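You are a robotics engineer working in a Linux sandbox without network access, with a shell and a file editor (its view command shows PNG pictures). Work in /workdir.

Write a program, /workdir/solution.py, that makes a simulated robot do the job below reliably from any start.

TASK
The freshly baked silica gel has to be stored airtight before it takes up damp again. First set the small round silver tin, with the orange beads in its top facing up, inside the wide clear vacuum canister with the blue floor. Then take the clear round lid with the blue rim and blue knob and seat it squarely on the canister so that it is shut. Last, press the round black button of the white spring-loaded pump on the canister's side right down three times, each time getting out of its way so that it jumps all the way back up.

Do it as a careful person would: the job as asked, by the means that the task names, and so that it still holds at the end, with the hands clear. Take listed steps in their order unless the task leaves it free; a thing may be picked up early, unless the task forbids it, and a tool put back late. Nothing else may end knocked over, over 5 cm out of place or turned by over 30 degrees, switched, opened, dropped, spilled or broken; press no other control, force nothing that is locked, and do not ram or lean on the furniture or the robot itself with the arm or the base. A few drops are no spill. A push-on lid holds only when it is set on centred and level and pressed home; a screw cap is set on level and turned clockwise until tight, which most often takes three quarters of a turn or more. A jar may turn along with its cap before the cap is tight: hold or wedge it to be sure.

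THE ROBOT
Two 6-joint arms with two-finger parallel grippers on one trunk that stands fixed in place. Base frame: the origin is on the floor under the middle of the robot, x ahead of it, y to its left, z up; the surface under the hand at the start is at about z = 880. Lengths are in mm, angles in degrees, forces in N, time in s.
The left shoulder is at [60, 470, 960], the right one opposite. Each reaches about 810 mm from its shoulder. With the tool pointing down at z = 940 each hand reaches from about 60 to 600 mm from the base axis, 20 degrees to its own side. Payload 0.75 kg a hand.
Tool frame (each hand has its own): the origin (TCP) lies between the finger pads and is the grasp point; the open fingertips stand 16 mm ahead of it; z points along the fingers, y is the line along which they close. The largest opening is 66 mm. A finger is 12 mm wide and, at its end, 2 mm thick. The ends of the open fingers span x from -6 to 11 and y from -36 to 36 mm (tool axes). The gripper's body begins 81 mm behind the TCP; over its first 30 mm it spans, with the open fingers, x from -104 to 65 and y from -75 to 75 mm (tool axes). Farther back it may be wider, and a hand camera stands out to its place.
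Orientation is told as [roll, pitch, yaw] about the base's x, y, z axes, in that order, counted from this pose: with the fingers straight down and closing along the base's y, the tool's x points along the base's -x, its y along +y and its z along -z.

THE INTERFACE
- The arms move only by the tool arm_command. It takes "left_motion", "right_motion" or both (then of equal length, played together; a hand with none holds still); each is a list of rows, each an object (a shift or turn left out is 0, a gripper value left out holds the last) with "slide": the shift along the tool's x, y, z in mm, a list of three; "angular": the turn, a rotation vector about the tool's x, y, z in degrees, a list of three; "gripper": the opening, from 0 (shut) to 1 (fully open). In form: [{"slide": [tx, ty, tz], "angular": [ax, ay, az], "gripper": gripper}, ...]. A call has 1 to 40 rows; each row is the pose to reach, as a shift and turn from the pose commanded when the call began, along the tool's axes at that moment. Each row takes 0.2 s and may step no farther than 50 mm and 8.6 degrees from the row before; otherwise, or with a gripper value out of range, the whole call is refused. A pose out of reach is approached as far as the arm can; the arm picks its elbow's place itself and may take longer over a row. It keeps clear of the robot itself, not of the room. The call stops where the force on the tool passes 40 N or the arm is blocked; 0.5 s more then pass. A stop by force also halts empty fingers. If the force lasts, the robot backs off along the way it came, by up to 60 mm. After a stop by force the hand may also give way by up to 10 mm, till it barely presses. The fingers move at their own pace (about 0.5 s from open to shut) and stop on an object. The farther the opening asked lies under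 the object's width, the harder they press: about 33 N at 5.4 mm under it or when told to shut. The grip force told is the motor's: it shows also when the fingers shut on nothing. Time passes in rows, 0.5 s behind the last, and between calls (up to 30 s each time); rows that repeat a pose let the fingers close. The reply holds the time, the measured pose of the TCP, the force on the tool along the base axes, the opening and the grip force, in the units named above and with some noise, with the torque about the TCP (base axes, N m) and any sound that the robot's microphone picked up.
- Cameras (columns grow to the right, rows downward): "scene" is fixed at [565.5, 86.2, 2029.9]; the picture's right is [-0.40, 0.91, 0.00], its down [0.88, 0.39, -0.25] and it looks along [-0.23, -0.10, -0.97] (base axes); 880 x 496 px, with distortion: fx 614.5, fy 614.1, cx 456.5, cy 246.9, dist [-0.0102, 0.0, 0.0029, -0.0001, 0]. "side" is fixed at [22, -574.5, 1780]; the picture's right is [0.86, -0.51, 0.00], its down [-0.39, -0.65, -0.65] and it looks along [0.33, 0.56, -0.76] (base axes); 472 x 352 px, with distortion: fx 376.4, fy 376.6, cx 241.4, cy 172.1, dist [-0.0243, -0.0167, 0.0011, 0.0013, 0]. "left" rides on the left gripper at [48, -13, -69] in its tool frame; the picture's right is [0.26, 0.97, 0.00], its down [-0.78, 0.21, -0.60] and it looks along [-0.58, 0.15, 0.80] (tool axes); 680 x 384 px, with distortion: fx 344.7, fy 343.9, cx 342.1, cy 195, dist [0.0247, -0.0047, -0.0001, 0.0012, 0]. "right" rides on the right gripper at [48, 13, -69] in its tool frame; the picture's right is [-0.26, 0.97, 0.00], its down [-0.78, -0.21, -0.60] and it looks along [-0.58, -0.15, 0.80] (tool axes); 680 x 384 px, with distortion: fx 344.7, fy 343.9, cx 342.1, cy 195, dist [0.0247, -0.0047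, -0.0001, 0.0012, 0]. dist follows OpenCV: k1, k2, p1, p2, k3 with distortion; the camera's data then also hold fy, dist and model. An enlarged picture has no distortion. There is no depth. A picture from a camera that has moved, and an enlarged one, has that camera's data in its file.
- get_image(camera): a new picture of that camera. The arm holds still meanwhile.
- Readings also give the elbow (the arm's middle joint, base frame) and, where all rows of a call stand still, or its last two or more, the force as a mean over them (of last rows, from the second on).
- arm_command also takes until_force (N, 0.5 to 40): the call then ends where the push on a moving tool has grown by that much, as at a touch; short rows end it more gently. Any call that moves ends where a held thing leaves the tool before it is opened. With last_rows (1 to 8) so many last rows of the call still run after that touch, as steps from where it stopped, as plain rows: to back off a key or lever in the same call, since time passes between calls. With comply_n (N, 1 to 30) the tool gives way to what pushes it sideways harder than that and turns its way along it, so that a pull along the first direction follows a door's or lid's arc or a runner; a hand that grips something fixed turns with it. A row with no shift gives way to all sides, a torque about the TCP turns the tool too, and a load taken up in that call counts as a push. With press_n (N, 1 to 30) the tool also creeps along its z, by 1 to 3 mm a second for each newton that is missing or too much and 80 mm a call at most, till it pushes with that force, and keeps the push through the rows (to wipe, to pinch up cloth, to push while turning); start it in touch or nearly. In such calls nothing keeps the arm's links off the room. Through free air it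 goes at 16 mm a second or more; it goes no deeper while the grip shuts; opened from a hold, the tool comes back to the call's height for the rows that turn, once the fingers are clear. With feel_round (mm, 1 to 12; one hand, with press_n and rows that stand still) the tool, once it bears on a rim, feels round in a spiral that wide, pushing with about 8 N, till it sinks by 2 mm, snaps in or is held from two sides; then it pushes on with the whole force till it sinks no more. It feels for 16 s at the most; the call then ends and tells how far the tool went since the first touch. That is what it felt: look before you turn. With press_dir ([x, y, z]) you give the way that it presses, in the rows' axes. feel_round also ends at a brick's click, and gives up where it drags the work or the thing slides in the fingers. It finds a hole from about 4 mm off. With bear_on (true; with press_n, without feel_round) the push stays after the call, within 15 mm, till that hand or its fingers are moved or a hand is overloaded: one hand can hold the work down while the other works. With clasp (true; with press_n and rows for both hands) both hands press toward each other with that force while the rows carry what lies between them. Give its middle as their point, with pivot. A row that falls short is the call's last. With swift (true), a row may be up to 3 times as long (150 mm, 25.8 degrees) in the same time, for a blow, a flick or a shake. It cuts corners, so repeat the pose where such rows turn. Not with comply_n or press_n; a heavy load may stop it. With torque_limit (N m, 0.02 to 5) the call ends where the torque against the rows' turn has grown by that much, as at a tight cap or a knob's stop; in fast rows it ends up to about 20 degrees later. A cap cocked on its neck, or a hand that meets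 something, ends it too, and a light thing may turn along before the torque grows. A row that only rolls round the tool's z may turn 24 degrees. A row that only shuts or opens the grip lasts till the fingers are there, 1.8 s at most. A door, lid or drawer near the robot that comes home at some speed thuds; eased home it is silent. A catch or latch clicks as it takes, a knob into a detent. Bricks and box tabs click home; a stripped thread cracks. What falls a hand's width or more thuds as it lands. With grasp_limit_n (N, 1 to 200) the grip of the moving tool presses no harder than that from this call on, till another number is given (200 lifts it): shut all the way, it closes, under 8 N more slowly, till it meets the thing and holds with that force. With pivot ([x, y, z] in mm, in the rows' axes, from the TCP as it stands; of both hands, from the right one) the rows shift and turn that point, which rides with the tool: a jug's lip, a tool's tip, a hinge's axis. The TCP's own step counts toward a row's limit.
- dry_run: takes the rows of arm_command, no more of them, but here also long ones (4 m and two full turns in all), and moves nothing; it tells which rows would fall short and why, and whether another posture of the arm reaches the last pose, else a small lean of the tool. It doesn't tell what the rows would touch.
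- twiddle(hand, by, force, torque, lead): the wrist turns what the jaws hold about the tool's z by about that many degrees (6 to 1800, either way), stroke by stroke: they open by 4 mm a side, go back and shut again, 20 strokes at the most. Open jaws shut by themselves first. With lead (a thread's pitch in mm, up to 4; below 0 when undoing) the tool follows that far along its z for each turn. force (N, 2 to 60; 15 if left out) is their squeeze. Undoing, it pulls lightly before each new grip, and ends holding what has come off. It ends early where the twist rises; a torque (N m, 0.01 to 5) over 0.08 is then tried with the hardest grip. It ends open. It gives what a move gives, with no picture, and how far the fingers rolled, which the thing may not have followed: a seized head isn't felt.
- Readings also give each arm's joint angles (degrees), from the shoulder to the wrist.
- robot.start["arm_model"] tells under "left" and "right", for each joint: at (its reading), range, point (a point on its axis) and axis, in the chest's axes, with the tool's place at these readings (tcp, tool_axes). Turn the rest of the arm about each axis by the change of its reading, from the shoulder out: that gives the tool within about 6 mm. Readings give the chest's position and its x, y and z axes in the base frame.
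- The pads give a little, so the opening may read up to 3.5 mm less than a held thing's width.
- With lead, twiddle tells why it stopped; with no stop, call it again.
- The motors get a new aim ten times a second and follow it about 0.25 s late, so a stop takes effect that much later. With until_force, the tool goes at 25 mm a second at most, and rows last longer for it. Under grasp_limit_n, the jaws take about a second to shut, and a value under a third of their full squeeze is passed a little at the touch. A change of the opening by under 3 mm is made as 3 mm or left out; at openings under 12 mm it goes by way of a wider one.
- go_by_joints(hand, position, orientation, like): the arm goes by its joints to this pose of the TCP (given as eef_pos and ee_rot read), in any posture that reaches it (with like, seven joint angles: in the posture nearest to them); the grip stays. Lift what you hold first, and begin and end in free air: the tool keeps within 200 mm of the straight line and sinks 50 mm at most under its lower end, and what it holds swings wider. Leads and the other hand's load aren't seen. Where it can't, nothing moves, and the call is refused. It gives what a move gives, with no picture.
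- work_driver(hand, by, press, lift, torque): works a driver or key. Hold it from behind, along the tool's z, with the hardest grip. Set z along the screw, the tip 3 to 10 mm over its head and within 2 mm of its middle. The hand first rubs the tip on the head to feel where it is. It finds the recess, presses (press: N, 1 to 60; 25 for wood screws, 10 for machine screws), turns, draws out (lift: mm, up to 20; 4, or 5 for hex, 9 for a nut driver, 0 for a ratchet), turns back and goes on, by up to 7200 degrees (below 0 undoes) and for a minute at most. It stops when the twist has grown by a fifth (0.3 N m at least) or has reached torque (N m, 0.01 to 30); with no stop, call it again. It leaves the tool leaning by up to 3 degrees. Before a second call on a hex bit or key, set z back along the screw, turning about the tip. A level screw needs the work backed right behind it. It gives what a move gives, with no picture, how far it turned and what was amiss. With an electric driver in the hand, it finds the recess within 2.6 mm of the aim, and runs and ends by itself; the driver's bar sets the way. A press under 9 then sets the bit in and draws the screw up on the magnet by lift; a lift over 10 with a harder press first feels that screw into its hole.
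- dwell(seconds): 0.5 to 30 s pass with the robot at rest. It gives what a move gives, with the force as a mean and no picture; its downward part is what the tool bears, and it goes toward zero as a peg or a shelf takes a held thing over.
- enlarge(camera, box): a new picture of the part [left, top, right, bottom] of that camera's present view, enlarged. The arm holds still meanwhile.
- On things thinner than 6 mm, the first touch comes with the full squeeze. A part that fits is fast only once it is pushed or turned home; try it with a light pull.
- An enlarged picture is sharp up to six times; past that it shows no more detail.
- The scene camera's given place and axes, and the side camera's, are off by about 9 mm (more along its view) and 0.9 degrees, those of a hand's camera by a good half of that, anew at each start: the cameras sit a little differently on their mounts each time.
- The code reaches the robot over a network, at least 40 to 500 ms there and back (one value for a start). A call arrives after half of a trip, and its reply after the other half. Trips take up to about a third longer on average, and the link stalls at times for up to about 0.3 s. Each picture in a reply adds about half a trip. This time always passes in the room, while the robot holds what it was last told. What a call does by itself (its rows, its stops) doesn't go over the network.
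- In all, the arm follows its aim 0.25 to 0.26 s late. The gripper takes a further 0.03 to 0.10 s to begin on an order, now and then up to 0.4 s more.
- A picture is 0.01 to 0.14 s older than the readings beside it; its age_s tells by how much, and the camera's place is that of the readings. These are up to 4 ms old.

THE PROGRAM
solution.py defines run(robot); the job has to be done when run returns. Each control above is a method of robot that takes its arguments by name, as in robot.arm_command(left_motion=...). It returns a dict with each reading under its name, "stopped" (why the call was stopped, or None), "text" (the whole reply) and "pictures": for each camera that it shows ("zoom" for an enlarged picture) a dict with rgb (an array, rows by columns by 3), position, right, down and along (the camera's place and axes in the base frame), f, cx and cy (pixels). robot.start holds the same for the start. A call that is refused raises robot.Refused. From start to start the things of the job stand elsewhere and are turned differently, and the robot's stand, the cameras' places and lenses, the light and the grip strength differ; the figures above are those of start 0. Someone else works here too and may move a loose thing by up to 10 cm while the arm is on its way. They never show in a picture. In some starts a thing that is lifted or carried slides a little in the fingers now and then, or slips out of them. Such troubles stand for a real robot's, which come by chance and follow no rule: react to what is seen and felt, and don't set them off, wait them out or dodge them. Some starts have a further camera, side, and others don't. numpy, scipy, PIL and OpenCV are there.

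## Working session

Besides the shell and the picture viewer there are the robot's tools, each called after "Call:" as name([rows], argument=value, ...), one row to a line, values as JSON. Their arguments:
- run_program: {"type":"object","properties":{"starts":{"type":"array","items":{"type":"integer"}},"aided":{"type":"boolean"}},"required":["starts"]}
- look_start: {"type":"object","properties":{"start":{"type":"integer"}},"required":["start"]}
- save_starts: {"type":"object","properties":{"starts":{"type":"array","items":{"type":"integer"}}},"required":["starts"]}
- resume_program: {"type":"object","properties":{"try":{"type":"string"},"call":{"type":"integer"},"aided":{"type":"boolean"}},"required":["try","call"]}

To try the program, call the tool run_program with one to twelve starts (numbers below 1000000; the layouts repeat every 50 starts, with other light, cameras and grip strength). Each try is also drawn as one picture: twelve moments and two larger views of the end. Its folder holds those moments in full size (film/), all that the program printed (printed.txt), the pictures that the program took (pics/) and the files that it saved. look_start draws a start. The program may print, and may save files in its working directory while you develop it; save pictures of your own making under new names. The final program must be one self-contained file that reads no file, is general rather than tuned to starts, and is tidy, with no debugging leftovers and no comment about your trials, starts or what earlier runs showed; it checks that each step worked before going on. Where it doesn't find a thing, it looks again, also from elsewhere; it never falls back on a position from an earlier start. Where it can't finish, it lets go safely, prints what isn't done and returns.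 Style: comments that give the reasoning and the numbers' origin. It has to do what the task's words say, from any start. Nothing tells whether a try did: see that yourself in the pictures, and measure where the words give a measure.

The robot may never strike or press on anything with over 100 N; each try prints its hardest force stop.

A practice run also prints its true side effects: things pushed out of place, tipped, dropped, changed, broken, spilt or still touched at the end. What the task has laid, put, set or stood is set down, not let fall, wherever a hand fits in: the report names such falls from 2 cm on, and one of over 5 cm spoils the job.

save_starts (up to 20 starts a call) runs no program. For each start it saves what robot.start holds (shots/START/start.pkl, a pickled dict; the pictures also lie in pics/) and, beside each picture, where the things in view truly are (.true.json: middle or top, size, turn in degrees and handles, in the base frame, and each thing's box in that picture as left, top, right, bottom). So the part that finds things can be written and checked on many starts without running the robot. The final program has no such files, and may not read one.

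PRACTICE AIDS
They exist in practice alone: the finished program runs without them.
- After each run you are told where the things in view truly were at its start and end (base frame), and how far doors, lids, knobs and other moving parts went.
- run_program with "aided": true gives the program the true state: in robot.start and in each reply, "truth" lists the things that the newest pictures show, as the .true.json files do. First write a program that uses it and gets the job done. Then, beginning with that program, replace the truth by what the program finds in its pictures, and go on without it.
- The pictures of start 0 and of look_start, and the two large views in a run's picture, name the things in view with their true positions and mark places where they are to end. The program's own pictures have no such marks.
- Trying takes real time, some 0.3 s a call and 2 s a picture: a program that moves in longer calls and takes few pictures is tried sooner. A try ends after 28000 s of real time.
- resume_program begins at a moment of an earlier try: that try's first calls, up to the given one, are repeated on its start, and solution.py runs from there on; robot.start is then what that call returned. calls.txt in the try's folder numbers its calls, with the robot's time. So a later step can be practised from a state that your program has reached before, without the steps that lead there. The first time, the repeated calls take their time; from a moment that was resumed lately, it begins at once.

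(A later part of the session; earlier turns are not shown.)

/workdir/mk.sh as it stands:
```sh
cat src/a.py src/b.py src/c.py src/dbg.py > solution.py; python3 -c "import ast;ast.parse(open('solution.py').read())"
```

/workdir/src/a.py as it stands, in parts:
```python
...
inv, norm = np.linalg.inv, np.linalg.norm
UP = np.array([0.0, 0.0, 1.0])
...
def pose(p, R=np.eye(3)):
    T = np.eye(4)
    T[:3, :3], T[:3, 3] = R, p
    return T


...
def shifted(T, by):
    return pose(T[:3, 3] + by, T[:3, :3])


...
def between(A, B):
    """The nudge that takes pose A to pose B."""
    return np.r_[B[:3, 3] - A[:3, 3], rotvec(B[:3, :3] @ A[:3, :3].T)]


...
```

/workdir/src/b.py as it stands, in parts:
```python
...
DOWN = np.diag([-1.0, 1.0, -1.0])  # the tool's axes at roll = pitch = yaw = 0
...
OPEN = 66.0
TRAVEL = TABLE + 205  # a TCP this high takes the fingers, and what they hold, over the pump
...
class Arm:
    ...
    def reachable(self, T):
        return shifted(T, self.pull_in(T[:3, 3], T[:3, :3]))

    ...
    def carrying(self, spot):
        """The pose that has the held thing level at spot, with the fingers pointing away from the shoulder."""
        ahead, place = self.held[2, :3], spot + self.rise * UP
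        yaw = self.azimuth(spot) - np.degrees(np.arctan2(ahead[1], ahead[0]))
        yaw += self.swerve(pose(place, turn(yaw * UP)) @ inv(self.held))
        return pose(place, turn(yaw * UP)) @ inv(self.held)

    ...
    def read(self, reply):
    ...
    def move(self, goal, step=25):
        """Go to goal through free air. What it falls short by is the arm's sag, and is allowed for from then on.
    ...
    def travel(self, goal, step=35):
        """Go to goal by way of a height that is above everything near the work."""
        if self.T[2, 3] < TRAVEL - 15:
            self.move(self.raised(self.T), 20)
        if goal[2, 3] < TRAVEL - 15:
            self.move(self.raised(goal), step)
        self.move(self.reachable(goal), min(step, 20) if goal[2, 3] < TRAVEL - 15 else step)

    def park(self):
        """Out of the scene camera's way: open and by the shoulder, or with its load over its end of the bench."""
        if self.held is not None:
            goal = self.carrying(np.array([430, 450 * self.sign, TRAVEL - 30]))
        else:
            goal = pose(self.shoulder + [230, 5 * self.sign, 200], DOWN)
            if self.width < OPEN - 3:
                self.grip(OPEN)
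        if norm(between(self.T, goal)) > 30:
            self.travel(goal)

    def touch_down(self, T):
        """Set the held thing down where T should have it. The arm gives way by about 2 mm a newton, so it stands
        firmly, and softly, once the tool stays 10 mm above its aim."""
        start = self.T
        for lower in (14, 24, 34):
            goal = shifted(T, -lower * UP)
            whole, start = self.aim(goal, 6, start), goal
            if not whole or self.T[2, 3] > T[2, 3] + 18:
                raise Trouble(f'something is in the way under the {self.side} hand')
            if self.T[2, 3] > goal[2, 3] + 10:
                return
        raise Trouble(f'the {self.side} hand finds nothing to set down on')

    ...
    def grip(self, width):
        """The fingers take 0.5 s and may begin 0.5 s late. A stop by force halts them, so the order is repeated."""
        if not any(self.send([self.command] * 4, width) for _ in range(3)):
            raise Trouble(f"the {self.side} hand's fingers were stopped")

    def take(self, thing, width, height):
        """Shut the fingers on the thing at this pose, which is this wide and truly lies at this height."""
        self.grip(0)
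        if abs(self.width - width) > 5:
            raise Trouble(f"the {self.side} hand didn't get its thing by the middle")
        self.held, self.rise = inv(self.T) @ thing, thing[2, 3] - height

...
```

```bash
cd /workdir && sed -n 1,420p src/c.py
```

```text
# ---------------------------------------------------------------------------------------------------- the job

BENCH, BENCH_HALF = np.array([510, 0, TABLE]), (230, 640)  # the part of the bench that the hands reach
TIN_TILT = 35  # enough to reach into the canister; from 45 on the wrist would be straight at the tin
TIN_GRIP = pose([-2.8, 0, -16])  # from the middle of the fingertips to the TCP
TIN_HEIGHT, TIN_PAST = 11, 2  # the fingertips' middle grips this high on the tin's side, and this far past its axis
CATCH = 2.5  # the lid snaps home when it is no farther than this from the middle


class Job:
    def __init__(self, robot):
        self.robot, self.left, self.right = robot, Arm(robot, 'left'), Arm(robot, 'right')
        self.scene = self.close_up = self.canister = None
        self.shift = np.zeros(3)  # the correction of the scene camera's place
        self.swing = 0  # how far from straight ahead the hands come at things
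        self.roll = 0  # what the hand's roll reads when it truly holds the tin level
        self.homes = {}  # where each hand's thing first lay
        self.set_down, self.resets, self.strokes = False, 0, 0

    # Finding things

    def fixed_view(self, camera):
        view = View(picture(self.robot.get_image(camera=camera))[camera])
        view.T = shifted(view.T, self.shift * (camera == 'scene'))
        return view

    def enlarge(self, point, half):
        middle, half = self.scene.project(point), half * self.scene.pixels_per_mm(point)
        box = np.clip([middle - half, middle + half], 0, self.scene.size)
        view = View(picture(self.robot.enlarge(camera='scene', box=box.astype(int).ravel().tolist()))['zoom'])
        view.T = shifted(view.T, self.shift)
        return view

    def views(self):
        """The scene camera's picture, then ones from elsewhere: the side camera's, and the free hands' from above."""
        yield self.scene
        if 'side' in self.robot.start['pictures']:
            yield self.fixed_view('side')
        for arm, inward in product((self.right, self.left), (45, 10)):
            if arm.held is None:
                azimuth = -inward * arm.sign
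                arm.travel(pose(arm.shoulder + 270 * heading(azimuth) + 230 * UP, tool_axes(azimuth, 0)))
                view = arm.look()
                arm.park()
                yield view

    def sightings(self, score, least):
        """Each view in which some spot on the bench scores at least this, and that spot."""
        for view in self.views():
            spot, value = best_spot(view, score, BENCH, BENCH_HALF, 3.5)
            log('sighting', spot, value)  # DEBUG
            if value > least:
                yield view, spot

    def survey(self, is_open):
        """Take both hands out of the way and find the canister. A lid on it would pass for its wall, so then only
        the button and the valve tell how it has moved on the bench."""
        self.right.park()
        self.left.park()
        self.scene = self.fixed_view('scene')
        guesses = (round_the_valve(view, valve) for view, valve in self.sightings(valve_score, 0.5))
        for guess in chain([] if is_open else [self.canister], guesses):
            self.close_up = self.enlarge(apply(guess, [0, -25, 60]), 200)
            if not is_open:
                guess = self.canister @ flattened(inv(self.canister) @ guess)
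            guess = slide_to_match(self.close_up, [PLATE, *PUMP], guess, 36)
            T, found = (fit_open_canister(self.close_up, guess) if is_open else
                        fit(self.close_up, PUMP, guess, 10, 0.01, 0.01, 3))
            if found.sum() > (2 if is_open else 0.8):
                self.canister = T
                return
        raise Trouble("the canister isn't seen")

    def watch_canister(self):
        """A new close-up. Wood where the blue floor and block were means that the canister has been moved."""
        view = self.enlarge(apply(self.canister, [0, -25, 60]), 200)
        block = [[x, y, 40] for x in range(-20, 41, 10) for y in (-162, -150)]
        points = apply(self.canister, [[*(112 * circle(72) + FLOOR * UP), *block]])
        was, now = (v.sample('blue', v.project(points)) for v in (self.close_up, view))
        bright = view.sample('dark', view.project(points)) < 0.6  # in warm light the black hand is as yellow as wood
        log('bare', np.sum((was > 0.1) & (now < -0.07) & bright), np.sum(was > 0.1))  # DEBUG
        if np.sum((was > 0.1) & (now < -0.07) & bright) > 5:
            raise Trouble('the canister has been moved')
        return view

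    def align_scene(self):
        """Shift the scene camera so that it has the canister where the right hand has it. The hand's camera is
        turned by some degrees from its reading; that shows as a tilt of the canister, and is taken out."""
        arm, middle = self.right, self.canister[:3, 3]
        azimuth = arm.azimuth(middle) + self.swing
        arm.travel(pose(middle * [1, 1, 0] + (TRAVEL + 40) * UP - 170 * heading(azimuth), tool_axes(azimuth, 8)))
        arm.calibrate()
        seen, found = search_and_fit(arm.look(), CANISTER, pose([*middle[:2], TABLE], self.canister[:3, :3]), 55)
        self.watch_canister()
        if found.sum() < 1.4:
            raise Trouble("the right hand doesn't see the canister")
        hand = arm.T[:3, 3]
        level = hand + flattened(self.canister)[:3, :3] @ seen[:3, :3].T @ (seen[:3, 3] - hand)
        self.shift = np.array([*level[:2], TABLE]) - middle
        log('shift', self.shift, 'level', level)  # DEBUG
        self.canister = shifted(self.canister, self.shift)
        for view in (self.scene, self.close_up):
            view.T = shifted(view.T, self.shift)

    # The tin

    def find_tin(self):
        def score(view, spots):
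            return tin_score(view, spots) * (norm(spots - self.right.shoulder, axis=1) < 830)  # within reach

        for least in (0.85, 0.6):  # an orange gear behind the clear wall can score 0.8, so a sure view comes first
            for _, spot in self.sightings(score, least):
                return spot
        raise Trouble("the tin isn't seen with its beads up")

    def pick_tin(self, spot, stations, arms, tilts):
        """The tin is as wide as the open hand, so the fingertips can't come down over it. They slide on from the
        side, by way of stations (behind the grasp, over it), and its round side centres it between them. Of the
        arms, tilts and sides to come from, those with most room are chosen. Gives the arm."""
        def at(tin, back, up):
            tips = (TIN_HEIGHT + up) * UP + (TIN_PAST - back) * heading(azimuth)
            return tin @ pose(tips, tool_axes(azimuth, tilt)) @ TIN_GRIP

        choices = {}
        for arm, swing, tilt in product(arms, range(-60, 61, 5), tilts):
            azimuth = arm.azimuth(spot) + swing
            poses = [at(pose(spot), *station) for station in stations]
            R, points = poses[0][:3, :3], np.array([arm.raised(poses[0]), *poses])[:, :3, 3]
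            way = np.linspace(points[:-1], points[1:], 4)
            room = arm.room(way, R, self.canister).min()
            if room > 3 and arm.bend(way, R).min() > BEND and not arm.pull_in(points[1:], R).any():
                choices[arm, azimuth, tilt] = min(room, 20) - 0.2 * abs(swing - self.swing)
        if not choices:
            raise Trouble('no hand has room to take the tin')
        arm, azimuth, tilt = max(choices, key=choices.get)
        log(arm.side, 'swing', azimuth - arm.azimuth(spot), 'tilt', tilt, 'merit', max(choices.values()))  # DEBUG
        arm.travel(at(pose(spot), *stations[0]))
        arm.calibrate()
        view = arm.look()
        tin, found = search_and_fit(view, TIN, pose(best_spot(view, tin_score, spot, (30, 30), 3)[0]), 24)
        for station in stations[1:]:
            if found.sum() < 0.25 or tin_score(view, tin[None, :3, 3]) < 0.4:
                raise Trouble("the tin isn't where it was")
            arm.move(at(tin, *station), 12)
            view = arm.look()
            tin, found = follow(view, TIN, tin)
        self.set_down, self.roll = False, rotvec(tin[:3, :3]) @ heading(azimuth)
        arm.take(tin, 2 * TIN_TOP.r, spot[2])
        return arm

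    def way_in(self):
        """Poses from over the rim down to the floor. The whole hand must go inside the wall and the forearm past
        the pump, with as little more tilt than at the grasp as the reach allows."""
        arm, middle, best = self.right, self.canister[:3, 3], (-np.inf, None)
        tin = apply(arm.held, TIN_TOP.r * circle(16))
        spots = np.array([(x, y, 0) for x, y in product(range(-72, 73, 8), repeat=2) if np.hypot(x, y) < 73])
        for tilt, swing in product(range(TIN_TILT, 60, 3), (-20, -10, 0, 10)):
            R, read = (tool_axes(arm.azimuth(middle) + swing, tilt, roll) for roll in (0, self.roll))
            lowest = [*(R @ arm.held[:3, 3])[:2], (tin @ R.T)[:, 2].min() - FLOOR]
            ways = (middle + spots - lowest)[:, None] + np.outer([105, 70, 45, 20, 0], UP)
            pull = arm.pull_in(ways + arm.rise * UP, read)
            room = arm.room(ways + pull, R, self.canister).min(1)
            merit = np.minimum(room, 25) - 0.4 * tilt - 0.05 * (abs(swing) + norm(spots, axis=1))
            merit[pull[:, -1].any(1) | (room < 3) | (arm.bend(ways + pull, R).min(1) < BEND)] = -np.inf
            if merit.max() > best[0]:
                best = merit.max(), [pose(p + arm.rise * UP, read) for p in (ways + pull)[merit.argmax()]]
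                why = tilt, swing, spots[merit.argmax()], room[merit.argmax()]  # DEBUG
        if best[1] is None:
            raise Trouble('the canister is out of reach')
        log('way in', *why, 'roll', self.roll)  # DEBUG
        return best[1]

    def leave_tin(self, arm):
        """The tin is just as wide as the open hand, and jams in it like a drawer if the floor cants it at all. So
        the fingers slide down as they draw back, which has the floor hold it by friction. Shutting them above it
        tells if it has come along; that also straightens it, to be set down again with the hand rolled a little."""
        first, held, ahead = arm.T, arm.held, np.cross(arm.T[:3, 1], UP)
        for roll in (3, -3, 0):
            back = shifted(arm.T, -9 * ahead)
            arm.let_go()
            arm.aim(shifted(back, -10 * UP), 3)
            arm.move(shifted(back, 24 * UP), 12)
            arm.grip(0)
            if arm.width < 20:
                return
            log('WEDGED')  # DEBUG
            arm.held = held
            arm.touch_down(nudge(first, np.r_[0 * UP, roll * ahead]))
        raise Trouble("the tin doesn't come free")

    def reset_tin(self, spot):
        """A tin that has slipped into the canister is taken up by the hand that fits in, and set down properly."""
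        stations = [(28, 55), (24, 22), (23, 0), (0, 0)]  # the wall leaves less room behind it than the bench does
        arm = self.pick_tin(spot + FLOOR * UP, stations, (self.right, self.left), range(0, 51, 5))
        low = arm.T
        try:
            arm.move(shifted(low, 35 * UP), 12)  # well clear of the floor, yet harmless should it slip again
            arm.touch_down(low)
            self.set_down = True
        finally:
            if arm.held is not None:
                self.leave_tin(arm)

    def store_tin(self):
        arm = self.right
        self.survey(True)
        if not self.shift.any():
            self.align_scene()
        if arm.held is None:
            spot = self.find_tin()
            if norm((spot - self.canister[:3, 3])[:2]) < WALL.r:
                if not self.set_down and self.resets < 3:
                    self.resets += 1
                    self.reset_tin(spot)
                    return False
                if not self.set_down:
                    print("The tin lies in the canister as it fell; it couldn't be set down anew.")
                return True
            self.homes.setdefault(arm, spot)
            self.pick_tin(spot, [(88, 104), (58, 54), (53, 27), (51, 0), (27, 0), (0, 0)], [arm], [TIN_TILT])
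        way = self.way_in()
        arm.travel(shifted(way[0], (TRAVEL - way[0][2, 3]) * UP), 25)
        try:
            for T in way[:-1]:
                self.watch_canister()
                arm.move(T, 12)
            arm.touch_down(way[-1])
            self.set_down = True
            self.leave_tin(arm)
        finally:
            for T in way[::-1]:
                if T[2, 3] > arm.T[2, 3] + 10:
                    arm.move(T, 12)
        return False

    # The lid

    def find_lid(self):
        def score(view, spots):
            return lid_score(view, *resting(spots, self.canister))

        for view, spot in self.sightings(score, 0.3):
            (place,), (R,) = resting(spot[None], self.canister)
            lid, found = fit(self.enlarge(place, 160) if view is self.scene else view, LID, pose(place, R), 10, 8, 3)
            if found[:2].sum() > 0.7:
                return lid
        raise Trouble("the lid isn't seen")

    def off_seat(self, lid):
        return apply(inv(self.canister), lid[:3, 3]) - RIM * UP

    def pick_lid(self, lid):
        arm, spot = self.left, lid[:3, 3]
        azimuth = arm.azimuth(spot) + self.swing
        # The tilt of the grasp has to do for the canister too. Past 60 degrees the camera would touch the lid.
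        tilt = max(arm.tilt_to_reach(p, 30, 57) for p in (spot + 80 * UP, apply(self.canister, 160 * UP))) + 3
        azimuth += arm.swerve(pose(spot + 32 * UP, tool_axes(azimuth, tilt)))
        log('lid tilt', tilt, 'swerve', azimuth - arm.azimuth(spot))  # DEBUG
        arm.travel(pose(spot + 150 * UP - 100 * heading(azimuth), tool_axes(azimuth, 20)))
        arm.calibrate()
        lid, found = search_and_fit(arm.look(), LID, lid, 50)
        for back, up in ((45, 55), (25, 25), (0, 0)):
            if found[2] < 0.35 or found.sum() < 0.6:
                raise Trouble("the lid isn't where it was")
            # The knob comes 13 mm deep between the fingers; their tips then stay 1 cm over the lid.
            grasp = pose((32 + up) * UP - back * heading(azimuth), tool_axes(azimuth, tilt)) @ pose(-3 * UP)
            arm.move(lid @ grasp, 12)
            # At the grasp the fingers hide too much of the knob for a search.
            lid, found = follow(arm.look(), LID, lid) if up else fit(arm.look(), LID, lid, 3, 3, 1, reach=5)
        arm.take(lid, 2 * KNOB.r, resting(np.array([[*spot[:2], TABLE]]), self.canister)[0][0, 2])

    def lid_miss(self):
        """How far the held lid, lying on the rim, is from the middle. Both are measured in one picture, so the
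        camera's error cancels, and the lid's height and tilt are known to be the rim's."""
        view = self.watch_canister()
        self.canister = fit(view, PUMP, self.canister, 2, 0.01, 0.01, 0.5, reach=5)[0]
        guess = slide_to_match(view, RING_EDGES, self.canister @ pose((RIM + 1) * UP), 30)
        lid, found = fit(view, RING_EDGES, guess, 4, 1, 0.5, reach=4)
        if found.sum() < 0.6:
            raise Trouble("the lid isn't seen lying on the canister")
        log('miss', self.off_seat(lid))  # DEBUG
        return (lid[:3, 3] - apply(self.canister, RIM * UP)) * [1, 1, 0]

    def centre_lid(self, seat, aside):
        """Lay the held lid on the rim, and lift and shift it till it lies aside from the middle, as near as the
        arm can be steered. Gives the hand's pose there."""
        arm = self.left
        for _ in range(4):
            arm.move(shifted(seat, 12 * UP), 12)
            arm.touch_down(seat)
            if arm.snapped:
                break
            miss = self.lid_miss() - aside
            seat = pose(arm.T[:3, 3] - miss, seat[:3, :3])
            if norm(miss) < 0.6 * CATCH:
                break
        return pose(arm.T[:3, 3], seat[:3, :3])

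    def press_lid_home(self):
        arm = self.left
        seat = arm.carrying(apply(self.canister, RIM * UP))
        away = self.canister[:3, :3] @ [-BUTTON.at[0], -BUTTON.at[1], 0] / norm(BUTTON.at)
        for up, aside in ((85, 25), (40, 20)):  # the button leaves only 13 mm to a lid that comes straight down
            (arm.travel if up > 50 else arm.move)(arm.reachable(shifted(seat, up * UP + aside * away)), 25)
            self.watch_canister()
        for aside in [np.zeros(3)] * 2 + [*(CATCH * circle(5))]:  # if the middle won't do, feel round it
            seat = self.centre_lid(seat, aside)
            if arm.snapped or any(arm.snapped for _ in arm.push(seat, 0)) or arm.snapped:
                return
        raise Trouble("the lid doesn't snap home")

    def seat_lid(self):
        arm = self.left
        self.survey(arm.held is not None)
        if arm.held is None:
            lid = self.find_lid()
            log('off seat', self.off_seat(lid))  # DEBUG
            if arm.snapped and norm(self.off_seat(lid)[:2]) < 8:
                return True
            arm.snapped = False
            self.homes.setdefault(arm, lid[:3, 3])
            self.pick_lid(lid)
        try:
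            if not arm.snapped:
                self.press_lid_home()
        finally:
            if arm.snapped:  # whatever else has happened: the lid would now lift the canister with it
                arm.let_go()
                arm.move(shifted(arm.T, 40 * UP - 35 * heading(arm.azimuth(arm.T[:3, 3]))), 15)
        return False

    # The pump

    def pump(self):
        arm = self.right
        self.survey(False)
        top = pose(apply(self.canister, [*BUTTON.at, BUTTON.z1]))
        azimuth, far = arm.azimuth(top[:3, 3]) + self.swing, top[:3, 3] + 45 * UP
        # A stretched arm reads its joints' friction as 25 N, which would bring on the force stop; a tilt bends it.
        R = tool_axes(azimuth, arm.tilt_to_reach(far, arm.tilt_to_reach(far, 25, 45, 520), 60, REACH - 15))

        def at(back, up):
            """The fingertips' lower corner over the middle of the button."""
            return pose(top[:3, 3] + up * UP - back * heading(azimuth) - R @ [6, 0, 16], R)

        def checked(seen, found):
            if found[0] < 0.45:
                raise Trouble("the pump's button isn't where it was")
            return seen

        arm.travel(pose(top[:3, 3] + 90 * UP - 90 * heading(azimuth), tool_axes(azimuth, 15)))
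        view = arm.look()
        top = checked(*fit(view, BUTTON_ALONE, slide_to_match(view, BUTTON_ALONE, top, 36), 10, 10, 2, reach=10))
        for back, up in ((25, 40), (0, 20)):
            arm.move(arm.reachable(at(back, up)))
            top = checked(*follow(arm.look(), BUTTON_ALONE, top))
        arm.grip(0)
        while self.strokes < 3:
            arm.move(at(0, 12))
            top, depth = checked(*follow(arm.look(), BUTTON_ALONE, top)), 0
            for now in arm.push(at(0, 0), STROKE):
                stalled, depth = now > STROKE - 8 and now < depth + 0.7, now
                if stalled or depth > STROKE + 8:
                    break
            arm.move(at(0, 22), 30)
            log('stroke', depth)  # DEBUG
            if abs(depth - STROKE) > 8:
                raise Trouble(f'the pump went down by {depth:.0f} mm')
            self.strokes += 1
            top = checked(*fit(arm.look(), BUTTON_ALONE, top, 3, 3, 1, reach=6))  # only found if it is up again
        return True

    # Trouble

    def put_back(self):
        """Set what a hand holds down where it first lay, or a little farther off if the canister has come near."""
        for arm, clear, leave in ((self.right, 230, self.leave_tin), (self.left, 265, Arm.let_go)):
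            if arm.held is not None:
                away = (self.homes[arm] - self.canister[:3, 3]) * [1, 1, 0]
                T = arm.carrying(np.array([*self.canister[:2, 3], TABLE]) + away * max(1, clear / norm(away)))
                arm.travel(shifted(T, 20 * UP), 25)
                arm.touch_down(T)
                leave(arm)

    def do(self, step):
        """A step looks afresh each time, and tells when it sees its work done. A grasp that has led to trouble
        twice is given up, and what keeps failing is come at from other sides."""
        troubles = 0
        for swing in (0, 0, 15, -15) * 3:
            self.swing = swing
            try:
                if troubles > 1:
                    troubles = 0
                    self.put_back()
                if step():
                    return True
            except (Trouble, self.robot.Refused) as trouble:
                print(f'{trouble}; looking again')
                log('TROUBLE', trouble)  # DEBUG
                troubles = troubles + 1 if self.left.held is not None or self.right.held is not None else 0
        return False


def run(robot):
    job = Job(robot)
    steps = {'put the tin into the canister': job.store_tin, 'shut the lid': job.seat_lid,
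             'press the pump three times': job.pump}
    for name, step in list(steps.items()):
        log('=====', step.__name__)  # DEBUG
        if not job.do(step):
            print('Not done:', ', '.join(steps))
            break
        del steps[name]
    for tidy in (job.put_back, job.right.park, job.left.park):
        try:
            tidy()
        except (Trouble, robot.Refused) as trouble:
            print('While clearing away:', trouble)
```

```bash
cd /workdir && cp -r src old/src_v4 && python3 - <<'EOF'
import re
p='src/c.py'; s=open(p).read()
s=s.replace("""            arm.move(shifted(low, 35 * UP), 12)  # well clear of the floor, yet harmless should it slip again
""","""            arm.move(arm.reachable(shifted(low, 35 * UP)), 12)  # well clear, yet harmless should it slip again
""")
s=s.replace("if found[0] < 0.45:","if found[0] < 0.38:  # the shut fingers hide up to half of its outline")
s=s.replace("self.resets < 3","self.resets < 5")
open(p,'w').write(s)
p='src/b.py'; s=open(p).read()
old=s[s.index("    def park(self):"):s.index("    def touch_down")]
new='''    def park(self):
        """Out of the scene camera's way: open and by the shoulder, or with its load over its end of the bench."""
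        goal = (pose(self.shoulder + [230, 5 * self.sign, 200], DOWN) if self.held is None else
                self.carrying(np.array([430, 450 * self.sign, TRAVEL - 30])))
        if norm(between(self.T, goal)) > 30:
            self.travel(goal)
        if self.held is None and self.width < OPEN - 3:
            self.grip(OPEN)

'''
s=s.replace(old,new)
s=s.replace("""        if abs(self.width - width) > 5:
            raise Trouble""","""        if abs(self.width - width) > 5:
            self.grip(OPEN)
            raise Trouble""")
open(p,'w').write(s)
EOF
cat e1.py; cat src/exphead.py; cat src/dbg.py; cat src/a.py src/b.py src/c.py src/dbg.py src/exphead.py e1.py > solution.py
```

```text
def run(robot):
    job = resumed(robot, 28)
    job.do(job.store_tin)
    job.right.park()
    job.left.park()
    final(robot, job)

def resumed(robot, n):
    s = pickle.load(open(f'/workdir/shots/{n}/start.pkl', 'rb'))
    for k in ('arm_model', 'chest position', 'pictures'):
        if not robot.start.get(k): robot.start[k] = s[k]
    return Job(robot)
def tell(robot, cam='scene'):
    r = robot.get_image(camera=cam); picture(r)
    log('   lid', TRUTH['canister lid']['centre'], TRUTH['canister lid'].get('tilt'), 'can', TRUTH['vacuum canister inside']['top'])


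import pickle
SHOWN = {}
np.set_printoptions(precision=1, suppress=True, linewidth=200)
TRUTH, JLOG, _LOG, _N, QUIET = {}, [], [], [0], []
def log(*a):
    if not _LOG: _LOG.append(open('log.txt', 'w'))
    _LOG[0].write(' '.join(str(round(x, 2)) if isinstance(x, float) else np.array2string(x, precision=2 if np.abs(x).max(initial=0) < 1.01 else 1) if isinstance(x, np.ndarray) else str(x) for x in a) + '\n'); _LOG[0].flush()
def picture(reply):
    for t in reply.get('truth', []): TRUTH[t['name']] = t
    if reply.get('heard'): log('PICTURE HEARD', reply['heard'])
    return reply['pictures']
def show(view, T, drums, shares):
    if QUIET:
        SHOWN[id(T)] = (view, T, drums, shares); return
    SHOWN.clear()
    name = {TIN_TOP: 'tin', RING: 'lid', WALL: 'can', PLATE: 'plate', BUTTON: 'pump'}.get(drums[0], 'button')
    im = view.rgb[..., ::-1].copy()
    for d in drums:
        for u in outline(view, T, d)[1]:
            if np.abs(u).max() < 5000: cv2.circle(im, (int(u[0] * 8), int(u[1] * 8)), 6, (0, 0, 255), -1, cv2.LINE_AA, 3)
    _N[0] += 1
    cv2.imwrite(f'fit_{_N[0]:03d}_{name}.jpg', im)
    pickle.dump((cv2.imencode('.png', view.rgb)[1], view.f, view.c, view.T, T, dict(TRUTH)), open(f'fit_{_N[0]:03d}_{name}.pkl', 'wb'))
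    t = TRUTH.get({'tin': 'silica gel tin', 'lid': 'canister lid', 'button': 'vacuum pump'}.get(name, 'vacuum canister inside'), {})
    log(f'  fit{_N[0]}', name, 'S' if view.T[2, 3] > 1600 else 'H', T[:3, 3], rotvec(T[:3, :3]), shares, 'true', *[t[k] for k in ('centre', 'top', 'tilt', 'now') if k in t])
def note(arm, reply, command):
    g = getattr(arm, 'goal', arm.T); e = between(g, arm.T)
    if 'out of reach' in reply['text']: log('SHORT TROUBLE', [l for l in reply['text'].split('\n') if 'out of reach' in l][0])
    snd = 'HEARD ' + str(reply['heard']) if reply.get('heard') else ''
    log(' ', arm.side[0], g[:3, 3].round().astype(int), 'err', e[:3].round(1), e[3:].round(1), 'sag', arm.sag[:3].round().astype(int), 'F', np.round(reply[arm.side + '_wrist_force']).astype(int), 'w', arm.width, (reply['stopped'] or '')[:70], snd)
    JLOG.append((arm.side, arm.q, arm.joints(command, arm.q), arm.lag, arm.held is not None, reply['stopped'], arm.forward(arm.q)[1], np.r_[reply[arm.side + '_wrist_force'], reply[arm.side + '_ft_torque']], arm.sag.copy())); pickle.dump(JLOG, open('jlog.pkl', 'wb'))
def final(robot, job):
    if 'side' in robot.start['pictures']:
        u = View(robot.start['pictures']['side']).project(apply(job.canister, [0, -90, 50]))
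        try:
            r = picture(robot.enlarge(camera='side', box=[max(0, int(u[0]) - 70), max(0, int(u[1]) - 52), int(u[0]) + 70, int(u[1]) + 52]))
            cv2.imwrite('end.jpg', r['zoom']['rgb'][..., ::-1])
        except Exception as e: log('no end picture', e)
    log('END', *[TRUTH.get(n, {}).get(k) for n, k in (('silica gel tin', 'centre'), ('silica gel tin', 'tilt'), ('vacuum canister inside', 'top'), ('canister lid', 'centre'), ('canister lid', 'tilt'))])
```

Call:
resume_program(try="runs/039_start78", call=48, aided=true)

```text
start 78: the program ran to its end; ended at 147 s after 38 calls; force stops 0; side effects: fresh gel was dropped, not set down; silica gel tin was let fall 8 cm into its place; picture: runs/041_start78/film.png
truly, at the start (base frame, mm): silica gel tin middle [502.0, -318.0, 891.0], turned -105.0 degrees; vacuum canister inside top [540.0, 60.0, 886.0], turned 0.0 degrees; canister lid middle [500.0, 350.0, 898.0], turned 90.0 degrees; vacuum canister middle [540.0, 37.0, 922.0], turned 0.0 degrees; vacuum pump middle [490.0, -90.0, 1014.0], slid to -0.0 (shut 0.0, open 45.0); glue dauber middle [660.0, -480.0, 928.0], turned -90.0 degrees
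truly, at the end (base frame, mm): silica gel tin middle [565.0, 65.0, 897.0], turned -72.0 degrees; vacuum canister inside top [540.0, 60.0, 886.0], turned 0.0 degrees; canister lid middle [500.0, 350.0, 898.0], turned 90.0 degrees; vacuum canister middle [540.0, 37.0, 922.0], turned 0.0 degrees; vacuum pump middle [490.0, -90.0, 1014.0], slid to -0.0 (shut 0.0, open 45.0); glue dauber middle [660.0, -480.0, 928.0], turned -90.0 degrees
truly, parts that move: vacuum pump slides from 0 (shut) to 45 (open) mm: -0 at the start, -0 to -0 on the way, -0 at the end; air valve slides from 0 (shut) to 2 (open) mm: -0 at the start, -0 to -0 on the way, -0 at the end; assembly bench drawer three slides from 0 (shut) to 380 (open) mm: 0 at the start, 0 to 0 on the way, 0 at the end; assembly bench drawer two slides from 0 (shut) to 380 (open) mm: 0 at the start, 0 to 0 on the way, 0 at the end
the tin isn't where it was; looking again
the left hand was stopped on its way; looking again
```

```bash
cd /workdir && cut -c1-220 runs/041_start78/log.txt
```

```text
sighting [581.  -90.5 880. ] 0.97594184
  fit1 can S [528.5  54.1 857.8] [-0.37  0.81  0.29] [0.77 0.55 1.   1.  ] true [540.0, 60.0, 886.0]
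  r [ 394  -96 1125] err [-0.7  2.6 -4.6] [-1.6 -0.7  0.2] sag [0 0 0] F [-16 -20 -16] w 66.0  
right mount [ 1.8 -1.6  0.5  0.2  0.2  0.1] 0.9
  fit2 can H [534.6  64.4 878.5] [ 1.1  1.3 -0.4] [0.68 0.6  0.83 0.12] true [540.0, 60.0, 886.0]
  fit3 can H [534.6  64.4 878.5] [ 1.1  1.3 -0.4] [0.68 0.6  0.83 0.12] true [540.0, 60.0, 886.0]
bare 0 86
shift [ 9.8  7.3 22.2] level [538.3  61.4 878.8]
sighting [560.  60. 880.] 1.0
left swing 5.0 tilt 20 merit 18.35
  l [ 505  103 1085] err [  1.3  -1.5 -11.5] [ 1.4  0.7 -0.1] sag [0 0 0] F [-21  18 -12] w 66.0  
  l [536  76 968] err [-1.6  3.2 -4.6] [ 0.5  0.5 -0. ] sag [-1  1 12] F [-3  2  4] w 66.0  
left mount [ 2.4  1.9  1.7 -0.2 -0.1 -0.4] 0.98
  fit4 tin H [563.1  67.4 875.6] [ 5.  10.  -0.2] [0.07 0.43] true [564.0, 64.0, 897.0] 0
  fit5 tin H [565.3  68.4 870.2] [ 8.4 11.5 -0.4] [0.11 0.44] true [564.0, 64.0, 897.0] 0
TROUBLE the tin isn't where it was
  r [ 290 -475 1160] err [-1.9 -3.1  9.7] [ 1.3 -0.1 -0.1] sag [ 1 -3  5] F [9 2 7] w 66.0  
  l [ 503  106 1085] err [ 2.9 -2.9  4.2] [-0.6 -0.4  0.4] sag [ 0 -2 16] F [-20  17 -14] w 66.0  
  l [ 290  475 1160] err [-1.9  0.9 11.5] [-1.2 -0.9 -0.4] sag [-3  1 12] F [10  0  7] w 66.0  
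sighting [595. -87. 880.] 0.97670114
  fit6 can S [538.4  61.4 879.9] [-0.32  0.82  0.28] [0.78 0.55 1.   1.  ] true [540.0, 60.0, 886.0]
sighting [560.  60. 880.] 1.0
left swing 5.0 tilt 20 merit 18.26
  l [ 505  103 1085] err [  0.8  -1.7 -11. ] [ 1.2  0.8 -0. ] sag [-1  0  0] F [-21  17 -12] w 66.0  
  l [536  76 968] err [-1.7  3.4 -2.9] [-0.   0.5  0.4] sag [-1  2 11] F [ 0 -2  5] w 66.0  
  fit7 tin H [563.2  66.6 887. ] [-0.78  0.14 -0.01] [0.   0.97] true [564.0, 64.0, 897.0] 0
  fit8 tin H [563.1  66.7 887.1] [-0.71  0.17 -0.01] [0.   0.97] true [564.0, 64.0, 897.0] 0
  l [543  81 936] err [-0.6  0.3 -0.4] [ 0.2  0.1 -0. ] sag [ 0 -2 14] F [ 3 -4  6] w 66.0  
  fit9 tin H [564.1  66.7 887.2] [-0.85  0.25 -0.01] [0.   0.99] true [564.0, 64.0, 897.0] 0
  l [544  81 914] err [-0.3  0.5 -0.1] [-0.2 -0.1  0. ] sag [ 1 -2 15] F [ 0 -1  5] w 66.0  
  fit10 tin H [564.5  66.6 887.4] [-0.76  0.27 -0.01] [0.   0.92] true [564.0, 64.0, 897.0] 0
  l [564  67 914] err [ 1.3 -0.1 -0.8] [-0.1 -0.   0. ] sag [ 1 -2 15] F [-26  19  -4] w 66.0  
  fit11 tin H [565.1  66.8 887.6] [-0.66  0.43 -0.01] [0.   0.82] true [564.0, 65.0, 897.0] 0
  l [564  67 914] err [ 1.8 -0.3 -0.6] [-0.1 -0.   0. ] sag [ 0 -2 16] F [-17  13   0] w 64.0  
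  l [560  72 949] err [ 1.4 -1.1 -2. ] [ 0.3  0.1 -0.2] sag [ 0 -2 16] F [ 18 -14  -1] w 64.0  
  l [566  67 900] err [ 0.3  0.6 13.6] [-0.7 -1.1 -0.1] sag [-2 -1 18] F [ 14 -12  18] w 64.0  
  l [566  68 913] err [-0.3  0.1  0.1] [-0.4 -0.6 -0.1] sag [-2 -1 18] F [ 21 -19  11] w 64.0  
  l [566  68 913] err [-0.1 -0.2 -0.2] [-0.4 -0.7 -0.1] sag [-2 -1 18] F [12 -9  4] w 66.0  
  l [559  73 903] err [-1.1  0.8  1.9] [-0.2 -0.2 -0.1] sag [-2 -1 18] F [ 24 -20   0] w 66.0  
  l [559  73 937] err [-1.5  0.2 -5.8] [ 0.2  0.1 -0.1] sag [-2 -1 18] F [-15  14  -6] w 66.0  
  l [559  73 937] err [-1.3 -0.2 -0.1] [ 0.1  0.  -0.1] sag [ 0 -1 23] F [ 3 -1  4] w 0.0  
  l [ 516  107 1085] err [-2.  -1.3 34.1] [-1.9 -2.2  0.1] sag [ 0 -1 23] F [-11   9  -6] w 0.0  
TROUBLE the left hand was stopped on its way
  l [ 290  475 1160] err [ 0.2 -0.7 23.1] [-1.9 -1.4  0.1] sag [ 0 -1 23] F [11 -1  9] w 0.0  
  l [ 290  475 1160] err [-0.4 -0.8 22.7] [-1.9 -1.2  0.1] sag [ 0 -1  0] F [2 1 1] w 66.0  
sighting [595. -87. 880.] 0.9774262
  fit12 can S [538.3  61.4 880.3] [-0.35  0.83  0.29] [0.76 0.57 1.   1.  ] true [540.0, 60.0, 886.0]
sighting [560.   63.5 880. ] 1.0
END [565.0, 65.0, 897.0] 0 [540.0, 60.0, 886.0] [500.0, 350.0, 898.0] 0
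```

View /workdir/runs/041_start78/film.png

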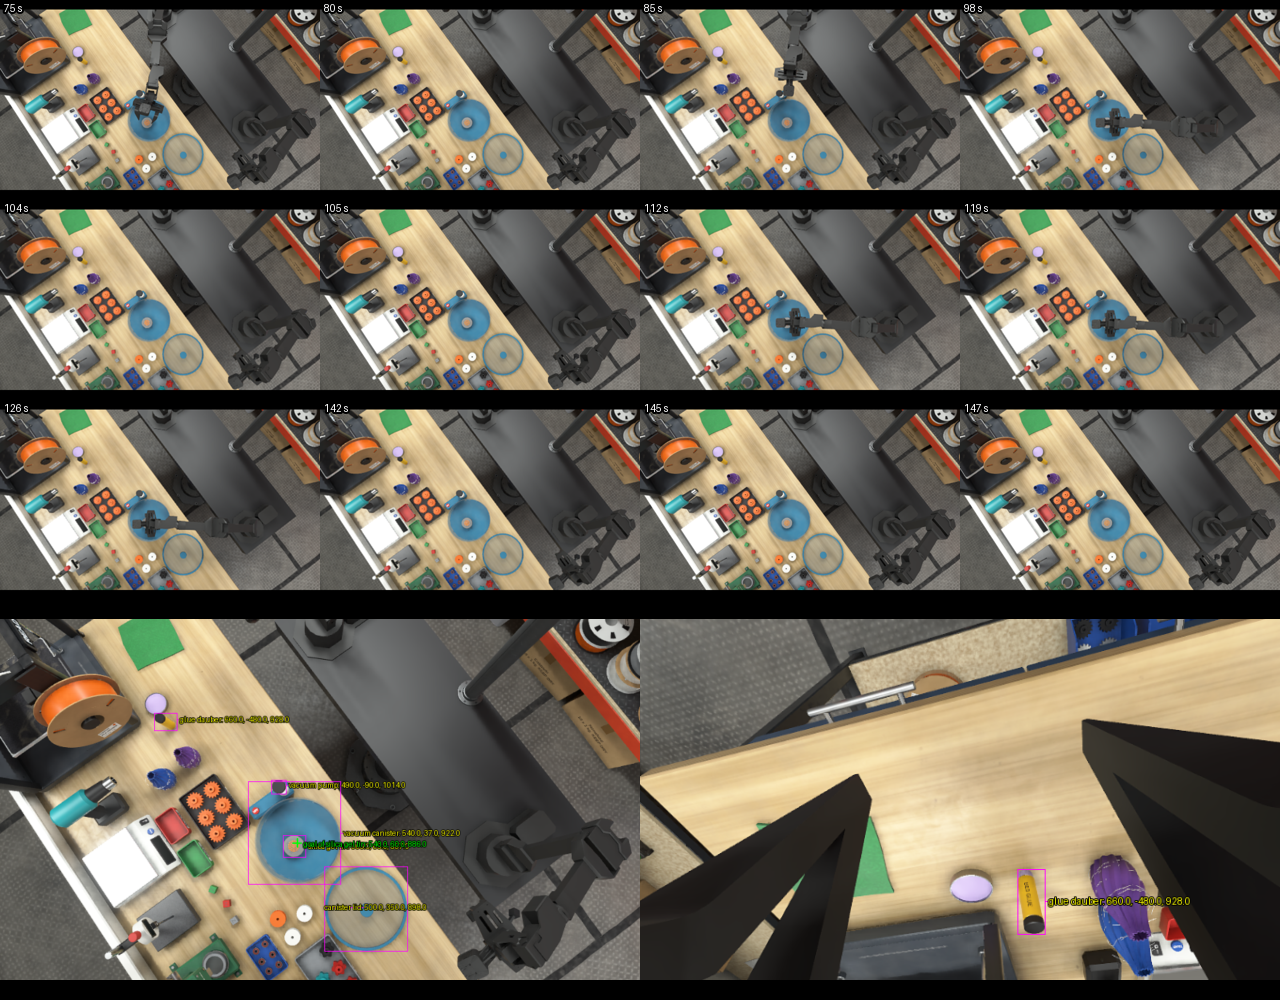

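```bash
cd /workdir && ls runs | tr '\n' ' '; echo; grep -l "slipped" runs/*/printed.txt | tr '\n' ' '; echo; sed -n 1,75p runs/039_start78/log.txt | cut -c1-200
```

```text
003_start0 004_start0 005_start0 006_start0 007_start0 008_start0 008_start1 008_start2 009_start0 009_start1 010_start0 011_start0 011_start2 012_start0 013_start0 014_start0 015_start1 016_start19 016_start2 016_start22 016_start30 016_start5 016_start8 017_start22 018_start22 019_start22 020_start19 020_start22 020_start8 021_start17 021_start2 021_start20 021_start28 021_start3 021_start30 021_start33 021_start38 021_start4 021_start5 021_start6 021_start7 022_start3 023_start3 024_start3 025_start10 025_start11 025_start12 025_start13 025_start14 025_start15 025_start16 025_start18 025_start3 025_start4 025_start7 025_start9 026_start3 027_start3 028_start0 028_start1 028_start14 028_start21 028_start23 028_start24 028_start25 028_start26 028_start27 028_start29 028_start31 028_start32 029_start22 029_start24 029_start25 029_start3 029_start30 029_start34 029_start35 029_start36 029_start37 029_start39 030_start24 030_start25 031_start25 032_start25 033_start25 034_start25 035_start25 035_start34 036_start35 037_start35 038_start31 038_start35 039_start22 039_start3 039_start30 039_start36 039_start37 039_start39 039_start62 039_start66 039_start68 039_start76 039_start78 039_start88 040_start78 041_start78 
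runs/016_start30/printed.txt runs/016_start5/printed.txt runs/016_start8/printed.txt runs/025_start3/printed.txt runs/026_start3/printed.txt runs/027_start3/printed.txt runs/028_start14/printed.txt runs/028_start21/printed.txt runs/028_start29/printed.txt runs/028_start31/printed.txt runs/031_start25/printed.txt runs/035_start25/printed.txt runs/038_start31/printed.txt runs/039_start39/printed.txt runs/039_start78/printed.txt 
===== store_tin
  l [ 290  475 1160] err [-0.8  3.3 -2.2] [-1.   0.5  0.2] sag [0 0 0] F [10  0  9] w 66.0  
sighting [581.  -90.5 880. ] 0.97649825
  fit1 can S [528.5  54.1 858. ] [-0.39  0.84  0.29] [0.75 0.57 1.   1.  ] true [540.0, 60.0, 886.0]
  r [ 394  -96 1125] err [ 1.7  2.9 -9.7] [-1.4  0.5 -0.2] sag [0 0 0] F [-2 -4  0] w 66.0  
right mount [ 1.8 -1.6  0.5  0.2  0.1  0. ] 0.86
  fit2 can H [534.9  64.1 879.5] [ 1.2  1.3 -0.5] [0.71 0.6  0.81 0.  ] true [540.0, 60.0, 886.0]
  fit3 can H [534.9  64.1 879.4] [ 1.2  1.3 -0.5] [0.71 0.6  0.81 0.  ] true [540.0, 60.0, 886.0]
bare 0 86
shift [ 9.8  7.1 22. ] level [538.2  61.2 879.5]
sighting [ 504. -325.  880.] 1.0
right swing 0.0 tilt 35 merit 20.0
  r [ 416 -354 1085] err [-2.8 -3.2  6.1] [ 1.  -0.1  0.2] sag [-2 -3 10] F [12  5  5] w 66.0  
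  r [ 416 -354 1010] err [ 0.2 -0.3 -0. ] [0.2 0.3 0.1] sag [1 0 4] F [ 1 -2  7] w 66.0  
  fit4 tin H [ 503.7 -316.8  882.6] [ 1.5 -0.8  0.1] [1. 0.] true [502.0, -318.0, 891.0] 0
  fit5 tin H [ 503.6 -316.8  882.6] [ 1.6 -0.7  0.1] [1. 0.] true [502.0, -318.0, 891.0] 0
  r [ 443 -339  961] err [-1.   0.4 -1.2] [-0.3  0.4 -0. ] sag [1 1 4] F [ 0 -2  6] w 66.0  
  fit6 tin H [ 504.2 -319.7  882.8] [ 1.4 -0.6  0.1] [0.97 0.  ] true [502.0, -318.0, 891.0] 0
  r [ 449 -339  934] err [ 0.4 -0.8  0.4] [-0.2 -0.   0.1] sag [2 0 5] F [2 2 7] w 66.0  
  fit7 tin H [ 504.7 -321.4  883.2] [ 1.3 -0.6  0.1] [1. 0.] true [502.0, -318.0, 891.0] 0
  r [ 451 -339  908] err [-0.4  0.   0.4] [ 0.3 -0.4 -0.3] sag [2 1 4] F [1 2 7] w 66.0  
  fit8 tin H [ 504.6 -322.8  883.8] [ 1.5 -0.7  0.1] [0.83 0.  ] true [502.0, -318.0, 891.0] 0
  r [ 474 -333  909] err [ 1.   0.2 -1. ] [-0.1  0.  -0.1] sag [2 1 4] F [-12  -3   0] w 66.0  
  fit9 tin H [ 504.6 -321.8  883.4] [ 1.5 -0.9  0.1] [0.88 0.  ] true [502.0, -318.0, 891.0] 0
  r [ 500 -324  909] err [ 0.1 -0.5 -0.2] [-0.   0.   0.3] sag [1 1 5] F [-12  -5   0] w 66.0  
  fit10 tin H [ 504.7 -322.1  883.5] [ 1.8 -0.5  0.1] [0.57 0.  ] true [503.0, -318.0, 891.0] 0
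  r [ 500 -324  909] err [0.  1.1 0.5] [0.  0.3 0.6] sag [1 1 5] F [-12  -2   1] w 64.0  
way in 53 -10 [40 24  0] 14.84 roll 1.59
  r [ 500 -323 1085] err [  0.2   1.1 -81.8] [ 0.2  0.3 -0.2] sag [1 1 5] F [-2  1 -1] w 0.0 stopped in row 5 (right hand): the held thing left the tool; the comma 
TROUBLE what the right hand held has slipped out
  r [ 500 -322 1003] err [ 0.2 -0.6 -0.1] [-0.3 -0.2  0.2] sag [1 1 5] F [4 0 3] w 65.7  
  r [ 500 -322 1085] err [0.9 1.3 2.1] [ 0.3 -0.4 -0.2] sag [1 1 5] F [ 1 -1 -8] w 65.7  
  r [ 290 -475 1160] err [-1.   0.1  3.8] [ 0.5 -1.   0.1] sag [0 0 3] F [ 2  1 -7] w 65.7  
sighting [595. -87. 880.] 0.9737212
  fit11 can S [538.2  61.2 880.1] [-0.37  0.87  0.28] [0.78 0.6  1.   1.  ] true [540.0, 60.0, 886.0]
sighting [ 511. -332.  880.] 1.0
right swing 0.0 tilt 35 merit 20.0
  r [ 422 -359 1085] err [ 0.2  0.1 -2.3] [-0.3  0.9 -0.1] sag [ 1  0 -1] F [ 1 -2  7] w 65.7  
  r [ 422 -359 1010] err [-0.1  0.4  0.8] [-0.3  0.3  0.6] sag [1 0 2] F [0 1 7] w 65.7  
  fit12 tin H [ 513.3 -326.8  882.5] [ 1.5 -1.   0.1] [1. 0.] true [512.0, -328.0, 891.0] 0
  fit13 tin H [ 513.3 -326.8  882.5] [ 1.7 -1.   0.1] [1. 0.] true [512.0, -328.0, 891.0] 0
  r [ 452 -348  961] err [ 1.  -1.8 -1.2] [ 0.3 -0.1 -0.5] sag [ 1 -1  1] F [1 2 6] w 65.7  
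  fit14 tin H [ 514.3 -330.2  883.1] [ 1.5 -0.8  0.1] [0.92 0.  ] true [512.0, -328.0, 891.0] 0
  r [ 458 -349  934] err [-0.5  0.2  0.1] [0.  0.1 0.2] sag [0 1 2] F [1 2 7] w 65.7  
  fit15 tin H [ 514.2 -331.3  883.4] [ 1.5 -0.7  0.1] [0.99 0.  ] true [512.0, -328.0, 891.0] 0
  r [ 460 -348  908] err [-0.  -1.6 -0.2] [-0.3 -0.2 -0.5] sag [0 1 2] F [2 0 7] w 65.7  
  fit16 tin H [ 514.5 -332.7  883.7] [ 1.6 -1.   0.1] [0.75 0.  ] true [512.0, -328.0, 891.0] 0
  r [ 484 -343  909] err [0.6 1.3 0.1] [-0.1  0.1  0.1] sag [0 3 2] F [-12  -3  -1] w 65.7  
  fit17 tin H [ 514.1 -332.   883.7] [ 1.5 -0.9  0.1] [0.92 0.  ] true [512.0, -328.0, 891.0] 0
  r [ 509 -334  909] err [ 0.2  0.4 -0.2] [-0.1 -0.1  0.1] sag [0 1 2] F [-13  -4   1] w 65.7  
  fit18 tin H [ 513.3 -331.6  883.6] [ 1.8 -0.5  0.1] [0.57 0.  ] true [512.0, -328.0, 891.0] 0
  r [ 509 -334  909] err [1.  1.2 0.2] [ 0.2 -0.2  0.2] sag [0 1 2] F [-5  0  3] w 63.7  
way in 56 -10 [40 32  0] 17.62 roll 1.56
  r [ 510 -333 1085] err [-0.4  0.1 -2.3] [0.4 0.1 0.4] sag [0 1 2] F [ 1  1 -9] w 63.7  
  r [ 542   54 1085] err [ 0.3  3.3 -9.8] [-1.4  0.2 -0.6] sag [0 1 5] F [-19 -25  -9] w 63.4  
bare 0 86
  r [ 555   70 1029] err [ 0.9 -2.1 -4.1] [-0.4 -0.1  0. ] sag [ 0 -3 14] F [-4 -6 -3] w 0.0 stopped in row 6 (right hand): the held thing left the tool; the comma HEARD thud
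TROUBLE what the right hand held has slipped out
  r [ 556   68 1025] err [-0.8 -0.2 -0.6] [-0.2  0.2 -0.1] sag [ 0 -3 14] F [ -8 -11  -5] w 66.0  
  r [ 542   52 1085] err [-1.2 -1.1 11. ] [ 1.3 -0.1  0.1] sag [ 0 -3 14] F [ 0  1 -8] w 66.0  
  r [ 290 -475 1160] err [-2.9 -6.5  2.5] [ 1.9 -0.8 -0.1] sag [ 1 -1  3] F [ 2  3 -9] w 66.0  
sighting [595. -87. 880.] 0.97737825
  fit19 can S [538.2  61.2 880.2] [-0.38  0.87  0.29] [0.77 0.6  1.   1.  ] true [540.0, 60.0, 886.0]
sighting [560.  60. 880.] 1.0
left swing 15.0 tilt 20 merit 20.0
  l [ 500  102 1085] err [ 2.8 -1.4 -8.8] [ 1.6  0.8 -0.1] sag [ 1 -3  2] F [-14  14  -7] w 66.0  
  l [534  72 968] err [-1.8  1.1 -3.1] [0.  0.3 0.1] sag [-2 -2 11] F [ 4 -4  6] w 66.0  
left mount [ 2.4  2.1  1.7 -0.2 -0.1 -0.3] 0.98
  fit20 tin H [562.7  66.8 887.1] [-0.56  0.33 -0.01] [0.   0.99] true [564.0, 64.0, 897.0] 0
  fit21 tin H [562.7  66.8 887.1] [-0.47  0.34 -0.01] [0.   0.99] true [564.0, 64.0, 897.0] 0
  l [540  77 936] err [-0.1  0.3  0.4] [-0.  -0.1  0.2] sag [ 0 -3 14] F [ 3 -3  6] w 66.0  
  fit22 tin H [564.1  66.9 886.9] [-0.7   0.27 -0.01] [0. 1.] true [564.0, 64.0, 897.0] 0
  l [543  77 914] err [-1.7  0.1  0.4] [-0.  -0.3 -0.3] sag [ 0 -3 14] F [ 3 -3  6] w 66.0  
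  fit23 tin H [564.7  67.3 887.2] [-0.56  0.21 -0.01] [0.   0.96] true [564.0, 64.0, 897.0] 0
  l [564  68 914] err [ 1.7 -1.3 -0.2] [-0.2  0.1  0.2] sag [ 2 -3 13] F [-24  20  -4] w 66.0  
```

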